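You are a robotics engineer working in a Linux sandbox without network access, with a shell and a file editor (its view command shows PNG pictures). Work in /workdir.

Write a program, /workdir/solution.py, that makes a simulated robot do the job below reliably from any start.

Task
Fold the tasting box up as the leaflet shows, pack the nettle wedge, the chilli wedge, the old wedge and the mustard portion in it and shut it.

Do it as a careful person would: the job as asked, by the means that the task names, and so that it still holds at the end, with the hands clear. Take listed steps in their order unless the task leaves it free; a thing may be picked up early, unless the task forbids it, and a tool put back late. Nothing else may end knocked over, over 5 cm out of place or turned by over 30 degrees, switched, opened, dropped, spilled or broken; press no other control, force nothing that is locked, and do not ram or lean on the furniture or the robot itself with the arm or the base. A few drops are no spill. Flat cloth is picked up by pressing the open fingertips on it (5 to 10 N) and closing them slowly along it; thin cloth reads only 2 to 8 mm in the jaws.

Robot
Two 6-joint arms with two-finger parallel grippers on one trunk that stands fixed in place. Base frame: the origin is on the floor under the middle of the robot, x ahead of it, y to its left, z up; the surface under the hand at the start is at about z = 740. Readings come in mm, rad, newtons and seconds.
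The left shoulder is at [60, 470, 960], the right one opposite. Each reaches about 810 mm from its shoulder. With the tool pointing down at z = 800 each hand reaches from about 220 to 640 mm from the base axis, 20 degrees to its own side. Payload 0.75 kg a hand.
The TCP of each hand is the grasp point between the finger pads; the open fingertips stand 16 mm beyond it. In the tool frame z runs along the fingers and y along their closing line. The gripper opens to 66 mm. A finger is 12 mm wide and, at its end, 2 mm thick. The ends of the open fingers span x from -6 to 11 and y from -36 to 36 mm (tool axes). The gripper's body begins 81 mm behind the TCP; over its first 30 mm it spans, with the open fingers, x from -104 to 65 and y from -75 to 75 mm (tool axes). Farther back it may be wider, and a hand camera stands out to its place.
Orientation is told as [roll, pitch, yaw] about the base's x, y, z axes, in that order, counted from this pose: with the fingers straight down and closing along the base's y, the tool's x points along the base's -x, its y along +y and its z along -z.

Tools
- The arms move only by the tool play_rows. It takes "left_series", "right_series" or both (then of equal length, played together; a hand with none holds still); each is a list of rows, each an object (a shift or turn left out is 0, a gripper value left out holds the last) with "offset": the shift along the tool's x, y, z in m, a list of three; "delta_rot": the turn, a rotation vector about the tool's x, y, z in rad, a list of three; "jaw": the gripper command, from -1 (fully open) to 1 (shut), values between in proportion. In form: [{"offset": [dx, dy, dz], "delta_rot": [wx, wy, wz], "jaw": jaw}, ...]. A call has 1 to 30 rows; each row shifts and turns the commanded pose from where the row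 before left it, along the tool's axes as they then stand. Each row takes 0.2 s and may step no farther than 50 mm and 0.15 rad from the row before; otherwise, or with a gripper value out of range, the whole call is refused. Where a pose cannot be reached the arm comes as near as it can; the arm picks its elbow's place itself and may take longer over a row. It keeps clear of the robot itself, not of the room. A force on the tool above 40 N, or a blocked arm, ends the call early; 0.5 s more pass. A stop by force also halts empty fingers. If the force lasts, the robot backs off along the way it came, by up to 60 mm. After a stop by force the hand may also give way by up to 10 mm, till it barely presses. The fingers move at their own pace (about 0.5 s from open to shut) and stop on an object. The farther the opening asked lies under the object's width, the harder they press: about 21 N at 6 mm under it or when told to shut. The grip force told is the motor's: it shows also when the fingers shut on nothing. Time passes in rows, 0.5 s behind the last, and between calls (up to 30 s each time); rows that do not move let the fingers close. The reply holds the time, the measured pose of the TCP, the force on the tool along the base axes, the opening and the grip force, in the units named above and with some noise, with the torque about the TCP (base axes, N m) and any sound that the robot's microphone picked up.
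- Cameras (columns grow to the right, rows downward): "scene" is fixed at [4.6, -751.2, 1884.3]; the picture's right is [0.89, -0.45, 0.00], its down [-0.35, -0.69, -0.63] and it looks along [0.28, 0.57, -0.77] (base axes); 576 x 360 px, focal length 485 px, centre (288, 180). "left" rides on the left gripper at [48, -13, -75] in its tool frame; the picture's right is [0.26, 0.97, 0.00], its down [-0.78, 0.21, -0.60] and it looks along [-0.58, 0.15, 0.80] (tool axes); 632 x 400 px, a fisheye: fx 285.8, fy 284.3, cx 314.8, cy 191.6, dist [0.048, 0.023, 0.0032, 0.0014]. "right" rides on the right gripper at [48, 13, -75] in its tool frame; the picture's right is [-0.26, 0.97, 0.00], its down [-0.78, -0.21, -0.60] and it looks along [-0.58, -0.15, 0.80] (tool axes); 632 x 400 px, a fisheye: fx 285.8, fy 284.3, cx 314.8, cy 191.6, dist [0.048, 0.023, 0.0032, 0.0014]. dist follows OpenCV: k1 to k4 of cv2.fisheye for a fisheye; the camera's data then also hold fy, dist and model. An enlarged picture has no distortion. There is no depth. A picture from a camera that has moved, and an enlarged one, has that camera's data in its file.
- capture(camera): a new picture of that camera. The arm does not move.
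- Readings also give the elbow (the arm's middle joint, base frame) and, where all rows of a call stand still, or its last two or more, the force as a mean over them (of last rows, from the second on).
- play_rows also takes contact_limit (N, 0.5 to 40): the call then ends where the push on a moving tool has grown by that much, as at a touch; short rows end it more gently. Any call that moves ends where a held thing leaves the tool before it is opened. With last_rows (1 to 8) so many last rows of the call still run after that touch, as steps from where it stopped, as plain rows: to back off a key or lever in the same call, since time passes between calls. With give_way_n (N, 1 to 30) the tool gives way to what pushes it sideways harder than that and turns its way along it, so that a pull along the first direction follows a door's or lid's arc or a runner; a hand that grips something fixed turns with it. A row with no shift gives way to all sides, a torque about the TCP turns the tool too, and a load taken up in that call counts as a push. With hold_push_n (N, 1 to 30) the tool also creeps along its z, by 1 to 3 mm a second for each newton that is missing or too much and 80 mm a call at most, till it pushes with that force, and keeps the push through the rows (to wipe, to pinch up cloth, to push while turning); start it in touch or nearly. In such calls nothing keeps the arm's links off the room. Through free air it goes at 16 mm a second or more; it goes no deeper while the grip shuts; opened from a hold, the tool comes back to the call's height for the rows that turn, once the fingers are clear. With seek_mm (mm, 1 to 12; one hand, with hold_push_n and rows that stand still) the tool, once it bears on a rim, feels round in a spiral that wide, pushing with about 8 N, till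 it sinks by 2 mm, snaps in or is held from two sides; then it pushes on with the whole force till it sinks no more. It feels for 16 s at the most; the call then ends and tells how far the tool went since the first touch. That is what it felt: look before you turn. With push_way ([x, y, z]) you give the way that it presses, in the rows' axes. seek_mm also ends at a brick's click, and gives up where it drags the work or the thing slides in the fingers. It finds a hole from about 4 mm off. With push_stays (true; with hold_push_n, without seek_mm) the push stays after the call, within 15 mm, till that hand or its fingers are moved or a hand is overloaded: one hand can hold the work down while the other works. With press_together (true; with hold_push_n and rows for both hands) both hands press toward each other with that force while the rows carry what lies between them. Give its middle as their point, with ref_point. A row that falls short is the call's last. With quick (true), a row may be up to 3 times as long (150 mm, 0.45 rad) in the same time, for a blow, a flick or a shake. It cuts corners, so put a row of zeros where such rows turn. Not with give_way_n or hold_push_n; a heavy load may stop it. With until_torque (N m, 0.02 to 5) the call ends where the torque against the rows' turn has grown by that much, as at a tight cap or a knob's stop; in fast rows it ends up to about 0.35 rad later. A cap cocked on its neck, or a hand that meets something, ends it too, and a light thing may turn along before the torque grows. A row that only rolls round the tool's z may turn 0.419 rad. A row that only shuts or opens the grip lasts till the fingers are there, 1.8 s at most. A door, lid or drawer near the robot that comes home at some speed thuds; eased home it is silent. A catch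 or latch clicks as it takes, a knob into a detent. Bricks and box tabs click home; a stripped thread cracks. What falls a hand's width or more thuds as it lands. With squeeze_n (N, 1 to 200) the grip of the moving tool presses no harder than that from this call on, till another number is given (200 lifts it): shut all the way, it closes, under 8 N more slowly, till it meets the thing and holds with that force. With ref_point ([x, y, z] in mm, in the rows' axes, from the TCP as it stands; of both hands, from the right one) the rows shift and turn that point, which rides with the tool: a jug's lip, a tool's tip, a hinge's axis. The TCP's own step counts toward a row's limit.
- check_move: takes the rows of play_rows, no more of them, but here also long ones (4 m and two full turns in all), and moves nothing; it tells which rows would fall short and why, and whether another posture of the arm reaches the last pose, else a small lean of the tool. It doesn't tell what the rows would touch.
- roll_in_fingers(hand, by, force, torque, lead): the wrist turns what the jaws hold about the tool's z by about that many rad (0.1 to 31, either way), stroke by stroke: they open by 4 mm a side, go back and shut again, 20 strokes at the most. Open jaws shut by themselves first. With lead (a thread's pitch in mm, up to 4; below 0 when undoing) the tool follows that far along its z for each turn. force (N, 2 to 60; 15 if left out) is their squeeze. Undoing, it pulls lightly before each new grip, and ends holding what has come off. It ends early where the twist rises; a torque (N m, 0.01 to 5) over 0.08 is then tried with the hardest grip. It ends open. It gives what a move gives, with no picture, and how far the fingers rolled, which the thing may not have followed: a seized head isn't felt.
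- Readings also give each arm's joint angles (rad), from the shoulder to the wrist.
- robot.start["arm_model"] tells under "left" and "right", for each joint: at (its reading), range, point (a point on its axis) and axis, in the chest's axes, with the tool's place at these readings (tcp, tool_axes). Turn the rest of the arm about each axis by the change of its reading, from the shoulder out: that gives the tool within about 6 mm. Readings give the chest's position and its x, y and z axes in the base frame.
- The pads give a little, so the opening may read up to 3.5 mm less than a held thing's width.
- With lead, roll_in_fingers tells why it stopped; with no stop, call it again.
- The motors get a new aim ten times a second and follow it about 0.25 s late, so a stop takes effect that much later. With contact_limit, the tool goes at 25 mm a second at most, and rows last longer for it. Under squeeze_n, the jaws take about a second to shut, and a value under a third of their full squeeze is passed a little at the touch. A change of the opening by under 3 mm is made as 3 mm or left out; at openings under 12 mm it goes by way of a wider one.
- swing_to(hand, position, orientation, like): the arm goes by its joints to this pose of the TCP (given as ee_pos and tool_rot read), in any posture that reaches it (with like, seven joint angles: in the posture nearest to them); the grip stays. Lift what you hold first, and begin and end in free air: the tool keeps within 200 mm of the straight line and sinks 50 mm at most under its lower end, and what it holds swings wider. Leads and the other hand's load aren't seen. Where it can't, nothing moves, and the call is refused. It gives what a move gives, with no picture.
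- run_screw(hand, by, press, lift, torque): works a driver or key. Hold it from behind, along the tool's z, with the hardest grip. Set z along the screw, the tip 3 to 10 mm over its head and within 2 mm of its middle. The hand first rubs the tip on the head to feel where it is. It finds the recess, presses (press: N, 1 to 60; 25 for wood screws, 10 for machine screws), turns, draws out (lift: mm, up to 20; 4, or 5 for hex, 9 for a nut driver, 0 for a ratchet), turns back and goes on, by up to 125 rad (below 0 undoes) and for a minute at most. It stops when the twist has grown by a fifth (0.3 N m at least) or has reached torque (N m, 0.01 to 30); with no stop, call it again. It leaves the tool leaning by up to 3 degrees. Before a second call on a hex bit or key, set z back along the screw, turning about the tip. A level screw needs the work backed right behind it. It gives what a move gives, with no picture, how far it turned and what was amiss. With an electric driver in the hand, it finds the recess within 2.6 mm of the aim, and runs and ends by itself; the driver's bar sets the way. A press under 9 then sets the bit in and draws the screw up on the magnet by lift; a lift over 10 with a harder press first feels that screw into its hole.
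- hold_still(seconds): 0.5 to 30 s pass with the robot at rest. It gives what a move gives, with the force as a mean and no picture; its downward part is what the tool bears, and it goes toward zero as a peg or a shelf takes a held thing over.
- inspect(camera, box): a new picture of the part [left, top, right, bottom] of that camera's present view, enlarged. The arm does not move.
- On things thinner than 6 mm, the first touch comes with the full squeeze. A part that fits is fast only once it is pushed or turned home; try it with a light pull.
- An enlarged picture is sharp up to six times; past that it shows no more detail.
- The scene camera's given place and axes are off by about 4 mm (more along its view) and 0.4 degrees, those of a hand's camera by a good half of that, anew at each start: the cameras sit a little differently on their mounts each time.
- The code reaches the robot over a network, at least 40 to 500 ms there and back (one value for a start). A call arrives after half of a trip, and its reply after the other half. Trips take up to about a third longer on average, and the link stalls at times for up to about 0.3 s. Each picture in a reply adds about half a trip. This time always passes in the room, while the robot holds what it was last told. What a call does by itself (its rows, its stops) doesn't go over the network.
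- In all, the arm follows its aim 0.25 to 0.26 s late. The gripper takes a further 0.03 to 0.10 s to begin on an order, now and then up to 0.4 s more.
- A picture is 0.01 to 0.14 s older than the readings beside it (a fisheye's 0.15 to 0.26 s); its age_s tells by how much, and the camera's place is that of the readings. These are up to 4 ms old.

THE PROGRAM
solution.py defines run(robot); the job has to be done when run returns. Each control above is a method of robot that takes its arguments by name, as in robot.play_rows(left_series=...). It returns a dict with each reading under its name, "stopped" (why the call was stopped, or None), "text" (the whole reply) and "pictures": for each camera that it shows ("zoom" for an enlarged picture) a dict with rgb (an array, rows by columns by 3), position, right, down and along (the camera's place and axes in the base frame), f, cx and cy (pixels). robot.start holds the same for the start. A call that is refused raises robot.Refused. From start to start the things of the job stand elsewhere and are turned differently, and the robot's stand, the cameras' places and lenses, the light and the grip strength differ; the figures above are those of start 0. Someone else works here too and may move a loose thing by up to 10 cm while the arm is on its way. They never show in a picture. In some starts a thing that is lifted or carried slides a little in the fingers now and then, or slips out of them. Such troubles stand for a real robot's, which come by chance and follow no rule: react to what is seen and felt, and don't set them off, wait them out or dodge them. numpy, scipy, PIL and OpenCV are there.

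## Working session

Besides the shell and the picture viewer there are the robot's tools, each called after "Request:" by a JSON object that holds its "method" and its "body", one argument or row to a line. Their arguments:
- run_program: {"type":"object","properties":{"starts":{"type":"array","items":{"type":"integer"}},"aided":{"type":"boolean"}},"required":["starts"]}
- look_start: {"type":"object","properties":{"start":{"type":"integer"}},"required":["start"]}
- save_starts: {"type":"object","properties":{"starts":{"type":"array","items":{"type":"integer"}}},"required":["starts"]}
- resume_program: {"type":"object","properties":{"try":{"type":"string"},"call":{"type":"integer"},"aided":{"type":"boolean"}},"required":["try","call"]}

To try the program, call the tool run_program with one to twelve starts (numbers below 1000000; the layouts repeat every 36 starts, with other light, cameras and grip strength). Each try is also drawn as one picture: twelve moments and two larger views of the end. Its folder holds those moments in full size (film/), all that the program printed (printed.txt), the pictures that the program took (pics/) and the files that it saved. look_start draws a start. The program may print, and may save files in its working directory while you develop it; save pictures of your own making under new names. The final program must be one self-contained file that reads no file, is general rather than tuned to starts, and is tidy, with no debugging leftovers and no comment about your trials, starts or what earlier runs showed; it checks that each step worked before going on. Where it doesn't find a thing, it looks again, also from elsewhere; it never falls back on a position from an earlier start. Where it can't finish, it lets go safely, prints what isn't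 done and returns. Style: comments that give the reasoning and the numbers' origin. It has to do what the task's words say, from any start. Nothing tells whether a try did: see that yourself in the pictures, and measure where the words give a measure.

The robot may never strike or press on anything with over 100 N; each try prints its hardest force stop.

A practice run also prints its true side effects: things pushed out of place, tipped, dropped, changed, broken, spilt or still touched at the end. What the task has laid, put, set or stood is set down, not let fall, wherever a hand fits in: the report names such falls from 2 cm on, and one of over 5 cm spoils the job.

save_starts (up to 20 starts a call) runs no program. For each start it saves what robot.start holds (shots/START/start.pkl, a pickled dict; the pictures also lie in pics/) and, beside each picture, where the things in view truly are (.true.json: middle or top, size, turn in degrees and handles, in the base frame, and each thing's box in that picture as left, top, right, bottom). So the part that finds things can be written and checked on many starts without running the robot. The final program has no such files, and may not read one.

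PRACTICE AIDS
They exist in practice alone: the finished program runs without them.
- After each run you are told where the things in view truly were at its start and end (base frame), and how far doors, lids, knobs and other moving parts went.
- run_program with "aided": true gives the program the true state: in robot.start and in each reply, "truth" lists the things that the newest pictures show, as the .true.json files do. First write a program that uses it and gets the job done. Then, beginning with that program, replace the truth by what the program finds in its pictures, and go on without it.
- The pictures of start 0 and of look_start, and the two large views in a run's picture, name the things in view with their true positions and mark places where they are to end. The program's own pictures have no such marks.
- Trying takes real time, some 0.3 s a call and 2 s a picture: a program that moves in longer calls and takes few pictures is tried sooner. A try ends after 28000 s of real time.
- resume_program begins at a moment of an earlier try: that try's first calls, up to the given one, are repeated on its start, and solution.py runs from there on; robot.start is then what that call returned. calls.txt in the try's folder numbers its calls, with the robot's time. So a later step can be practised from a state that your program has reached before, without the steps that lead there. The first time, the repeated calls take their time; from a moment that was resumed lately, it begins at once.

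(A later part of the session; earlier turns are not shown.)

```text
END None 945 box [394.0, 3.0, 741.0] 1 t0 nS=90 fS=90? nFE=90? fFE=90? nBE=90 fBE=90 FW=90 WT=89 IW=91 BW=88 LID=93 nW=92 fW=91? FL=87

start 70: the program ran to its end; ended at 2205 s after 1087 calls; force stops 0; side effects: none; picture: runs/092_start70/film.png
truly, at the start (base frame, mm): tasting box middle [477.0, 76.0, 741.0], turned 171.0 degrees; nettle wedge middle [554.0, 429.0, 752.0], turned -11.0 degrees; tasting box inside top [477.0, 74.0, 743.0], turned 171.0 degrees; chilli wedge middle [437.0, 359.0, 752.0], turned 164.0 degrees; old wedge middle [643.0, -465.0, 752.0], turned -121.0 degrees; mustard portion middle [536.0, -506.0, 752.0], turned 140.0 degrees; tasting box right front ear middle [379.0, 215.0, 741.0], turned to -0.0 degrees (shut 90.0, open 0.0); tasting box right side middle [360.0, 94.0, 741.0], turned to 0.0 degrees (shut 90.0, open 0.0); tasting box front wall middle [496.0, 198.0, 741.0], turned to -0.0 degrees (shut 90.0, open 0.0); tasting box wall top middle [500.0, 227.0, 741.0], turned to -0.0 degrees (shut 90.0, open 0.0); tasting box inner wall middle [505.0, 256.0, 741.0], turned to -0.0 degrees (shut 90.0, open 0.0); tasting box right back ear middle [342.0, -27.0, 741.0], turned to 0.0 degrees (shut 90.0, open 0.0); tasting box right lid wing middle [333.0, -150.0, 741.0], turned to 0.0 degrees (shut 90.0, open 0.0); tasting box lid middle [440.0, -163.0, 741.0], turned to 0.0 degrees (shut 90.0, open 0.0); tasting box back wall middle [458.0, -46.0, 741.0], turned to -0.0 degrees (shut 90.0, open 0.0); tasting box left front ear middle [612.0, 179.0, 741.0], turned to -0.0 degrees (shut 90.0, open 0.0)
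truly, at the end (base frame, mm): tasting box middle [397.0, 7.0, 741.0], turned -178.0 degrees; tasting box inside top [397.0, 5.0, 743.0], turned -178.0 degrees; tasting box wall top middle [394.0, 101.0, 795.0], turned to 88.9 degrees (shut 90.0, open 0.0); tasting box front wall middle [394.0, 104.0, 768.0], turned to 89.5 degrees (shut 90.0, open 0.0); tasting box lid flap middle [395.0, 92.0, 777.0], turned to 89.0 degrees (shut 90.0, open 0.0); tasting box right back ear middle [338.0, -87.0, 768.0], turned to 91.2 degrees (shut 90.0, open 0.0); tasting box back wall middle [400.0, -90.0, 768.0], turned to 88.0 degrees (shut 90.0, open 0.0); tasting box left back ear middle [462.0, -82.0, 768.0], turned to 94.2 degrees (shut 90.0, open 0.0); tasting box lid middle [397.0, 0.0, 797.0], turned to 90.6 degrees (shut 90.0, open 0.0); tasting box right lid wing middle [311.0, 2.0, 776.0], turned to 91.9 degrees (shut 90.0, open 0.0); tasting box right side middle [305.0, 4.0, 768.0], turned to 89.3 degrees (shut 90.0, open 0.0)
truly, parts that move: tasting box right front ear turns from 90 (shut) to 0 (open) degrees: -0 at the start, -54.9 to 154.3 on the way, 89.6 at the end; tasting box right side turns from 90 (shut) to 0 (open) degrees: 0 at the start, 0 to 153.7 on the way, 89.3 at the end; tasting box front wall turns from 90 (shut) to 0 (open) degrees: -0 at the start, -0 to 90.5 on the way, 89.5 at the end; tasting box wall top turns from 90 (shut) to 0 (open) degrees: -0 at the start, -0.3 to 97.8 on the way, 88.9 at the end; tasting box inner wall turns from 90 (shut) to 0 (open) degrees: -0 at the start, -1 to 100.5 on the way, 90.4 at the end; tasting box right back ear turns from 90 (shut) to 0 (open) degrees: 0 at the start, -54.9 to 155.4 on the way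, 91.2 at the end; tasting box right lid wing turns from 90 (shut) to 0 (open) degrees: 0 at the start, 0 to 154.6 on the way, 91.9 at the end; tasting box lid turns from 90 (shut) to 0 (open) degrees: 0 at the start, -1.3 to 90.6 on the way, 90.6 at the end
The box is folded, packed and shut.
END None 1087 box [397.0, 7.0, 741.0] 2 t0 nS=89 fS=90? nFE=90? fFE=90? nBE=91? fBE=94 FW=90 WT=89 IW=90? BW=88 LID=91 nW=92 fW=91? FL=89

start 71: the program ran to its end; ended at 1797 s after 940 calls; force stops 0; side effects: none; picture: runs/092_start71/film.png
truly, at the start (base frame, mm): tasting box middle [431.0, 54.0, 741.0], turned 148.0 degrees; nettle wedge middle [637.0, 322.0, 752.0], turned -68.0 degrees; tasting box inside top [430.0, 52.0, 743.0], turned 148.0 degrees; chilli wedge middle [415.0, 367.0, 752.0], turned -54.0 degrees; old wedge middle [514.0, -415.0, 752.0], turned -31.0 degrees; mustard portion middle [311.0, -373.0, 752.0], turned -89.0 degrees; tasting box right front ear middle [397.0, 221.0, 741.0], turned to -0.0 degrees (shut 90.0, open 0.0); tasting box lid middle [301.0, -150.0, 741.0], turned to 0.0 degrees (shut 90.0, open 0.0); tasting box right side middle [331.0, 117.0, 741.0], turned to 0.0 degrees (shut 90.0, open 0.0); tasting box left lid wing middle [391.0, -211.0, 741.0], turned to 0.0 degrees (shut 90.0, open 0.0); tasting box back wall middle [365.0, -50.0, 741.0], turned to -0.0 degrees (shut 90.0, open 0.0); tasting box front wall middle [497.0, 158.0, 741.0], turned to -0.0 degrees (shut 90.0, open 0.0); tasting box right lid wing middle [209.0, -95.0, 741.0], turned to 0.0 degrees (shut 90.0, open 0.0); tasting box wall top middle [513.0, 183.0, 741.0], turned to -0.0 degrees (shut 90.0, open 0.0); tasting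 box lid flap middle [241.0, -245.0, 741.0], turned to 0.0 degrees (shut 90.0, open 0.0); tasting box inner wall middle [529.0, 208.0, 741.0], turned to 0.0 degrees (shut 90.0, open 0.0)
truly, at the end (base frame, mm): tasting box middle [394.0, 13.0, 741.0], turned -179.0 degrees; tasting box inside top [394.0, 11.0, 743.0], turned -179.0 degrees; mustard portion middle [435.0, -29.0, 755.0], turned -89.0 degrees; tasting box wall top middle [392.0, 106.0, 795.0], turned to 87.2 degrees (shut 90.0, open 0.0); tasting box front wall middle [392.0, 109.0, 768.0], turned to 89.5 degrees (shut 90.0, open 0.0); tasting box inner wall middle [392.0, 102.0, 769.0], turned to 92.0 degrees (shut 90.0, open 0.0); tasting box lid flap middle [392.0, 98.0, 774.0], turned to 88.0 degrees (shut 90.0, open 0.0); tasting box right back ear middle [334.0, -82.0, 768.0], turned to 90.2 degrees (shut 90.0, open 0.0); tasting box back wall middle [396.0, -85.0, 768.0], turned to 87.9 degrees (shut 90.0, open 0.0); tasting box left back ear middle [459.0, -78.0, 768.0], turned to 92.8 degrees (shut 90.0, open 0.0); tasting box lid middle [394.0, 6.0, 795.0], turned to 91.7 degrees (shut 90.0, open 0.0); tasting box right lid wing middle [308.0, 7.0, 774.0], turned to 92.8 degrees (shut 90.0, open 0.0); tasting box right side middle [303.0, 10.0, 768.0], turned to 90.2 degrees (shut 90.0, open 0.0)
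truly, parts that move: tasting box right front ear turns from 90 (shut) to 0 (open) degrees: -0 at the start, -45.2 to 153.5 on the way, 89.6 at the end; tasting box lid turns from 90 (shut) to 0 (open) degrees: 0 at the start, -1 to 92.1 on the way, 91.7 at the end; tasting box right side turns from 90 (shut) to 0 (open) degrees: 0 at the start, 0 to 151 on the way, 90.2 at the end; tasting box left lid wing turns from 90 (shut) to 0 (open) degrees: 0 at the start, 0 to 158.5 on the way, 92.7 at the end; tasting box back wall turns from 90 (shut) to 0 (open) degrees: -0 at the start, -0.3 to 90.5 on the way, 87.9 at the end; tasting box front wall turns from 90 (shut) to 0 (open) degrees: -0 at the start, -0 to 90.5 on the way, 89.5 at the end; tasting box right lid wing turns from 90 (shut) to 0 (open) degrees: 0 at the start, 0 to 156 on the way, 92.8 at the end; tasting box wall top turns from 90 (shut) to 0 (open) degrees: -0 at the start, -0.1 to 98.1 on the way, 87.2 at the end
CHECKPOINT shut call 938
The box is folded, packed and shut.
END None 940 box [394.0, 13.0, 741.0] 1 t0 nS=90 fS=89? nFE=90? fFE=90? nBE=90 fBE=93 FW=90 WT=87 IW=92 BW=88 LID=92 nW=93 fW=93? FL=88

start 69: the program ran to its end; ended at 1859 s after 952 calls; force stops 0; side effects: none; picture: runs/092_start69/film.png
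truly, at the start (base frame, mm): tasting box middle [382.0, 36.0, 741.0], turned 179.0 degrees; nettle wedge middle [610.0, 443.0, 752.0], turned -72.0 degrees; tasting box inside top [381.0, 34.0, 743.0], turned 179.0 degrees; chilli wedge middle [277.0, 322.0, 752.0], turned -84.0 degrees; old wedge middle [648.0, -295.0, 752.0], turned 108.0 degrees; mustard portion middle [619.0, -426.0, 752.0], turned 146.0 degrees; tasting box right front ear middle [267.0, 161.0, 741.0], turned to -0.0 degrees (shut 90.0, open 0.0); tasting box front wall middle [385.0, 159.0, 741.0], turned to -0.0 degrees (shut 90.0, open 0.0); tasting box wall top middle [385.0, 189.0, 741.0], turned to -0.0 degrees (shut 90.0, open 0.0); tasting box inner wall middle [386.0, 218.0, 741.0], turned to -0.0 degrees (shut 90.0, open 0.0); tasting box right back ear middle [261.0, -84.0, 741.0], turned to 0.0 degrees (shut 90.0, open 0.0); tasting box right side middle [263.0, 39.0, 741.0], turned to 0.0 degrees (shut 90.0, open 0.0); tasting box right lid wing middle [268.0, -206.0, 741.0], turned to 0.0 degrees (shut 90.0, open 0.0); tasting box back wall middle [378.0, -87.0, 741.0], turned to -0.0 degrees (shut 90.0, open 0.0); tasting box left front ear middle [503.0, 156.0, 741.0], turned to -0.0 degrees (shut 90.0, open 0.0); tasting box lid middle [376.0, -205.0, 741.0], turned to 0.0 degrees (shut 90.0, open 0.0)
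truly, at the end (base frame, mm): tasting box middle [395.0, 8.0, 741.0], turned -180.0 degrees; tasting box inside top [395.0, 7.0, 743.0], turned -180.0 degrees; tasting box wall top middle [395.0, 102.0, 795.0], turned to 88.5 degrees (shut 90.0, open 0.0); tasting box front wall middle [395.0, 105.0, 768.0], turned to 89.5 degrees (shut 90.0, open 0.0); tasting box inner wall middle [395.0, 98.0, 769.0], turned to 90.7 degrees (shut 90.0, open 0.0); tasting box lid flap middle [395.0, 94.0, 771.0], turned to 87.4 degrees (shut 90.0, open 0.0); tasting box right back ear middle [334.0, -86.0, 768.0], turned to 89.5 degrees (shut 90.0, open 0.0); tasting box back wall middle [396.0, -89.0, 768.0], turned to 88.1 degrees (shut 90.0, open 0.0); tasting box lid middle [395.0, 2.0, 794.0], turned to 92.4 degrees (shut 90.0, open 0.0); tasting box right side middle [304.0, 8.0, 768.0], turned to 90.3 degrees (shut 90.0, open 0.0); tasting box right lid wing middle [310.0, 4.0, 773.0], turned to 93.2 degrees (shut 90.0, open 0.0)
truly, parts that move: tasting box right front ear turns from 90 (shut) to 0 (open) degrees: -0 at the start, -47.3 to 150.3 on the way, 89.6 at the end; tasting box front wall turns from 90 (shut) to 0 (open) degrees: -0 at the start, -0 to 90.5 on the way, 89.5 at the end; tasting box wall top turns from 90 (shut) to 0 (open) degrees: -0 at the start, -0.5 to 98.1 on the way, 88.5 at the end; tasting box inner wall turns from 90 (shut) to 0 (open) degrees: -0 at the start, -1.6 to 100.2 on the way, 90.7 at the end; tasting box right back ear turns from 90 (shut) to 0 (open) degrees: 0 at the start, -47.2 to 149 on the way, 89.5 at the end; tasting box right side turns from 90 (shut) to 0 (open) degrees: 0 at the start, 0 to 151.6 on the way, 90.3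 at the end; tasting box right lid wing turns from 90 (shut) to 0 (open) degrees: 0 at the start, 0 to 156.7 on the way, 93.2 at the end; tasting box back wall turns from 90 (shut) to 0 (open) degrees: -0 at the start, -0.5 to 90.5 on the way, 88.1 at the end
CHECKPOINT shut call 950
The box is folded, packed and shut.
END None 952 box [395.0, 8.0, 741.0] 0 t0 nS=90 fS=90? nFE=90? fFE=90? nBE=90 fBE=94? FW=90 WT=88 IW=91 BW=88 LID=92 nW=93 fW=94? FL=87
```

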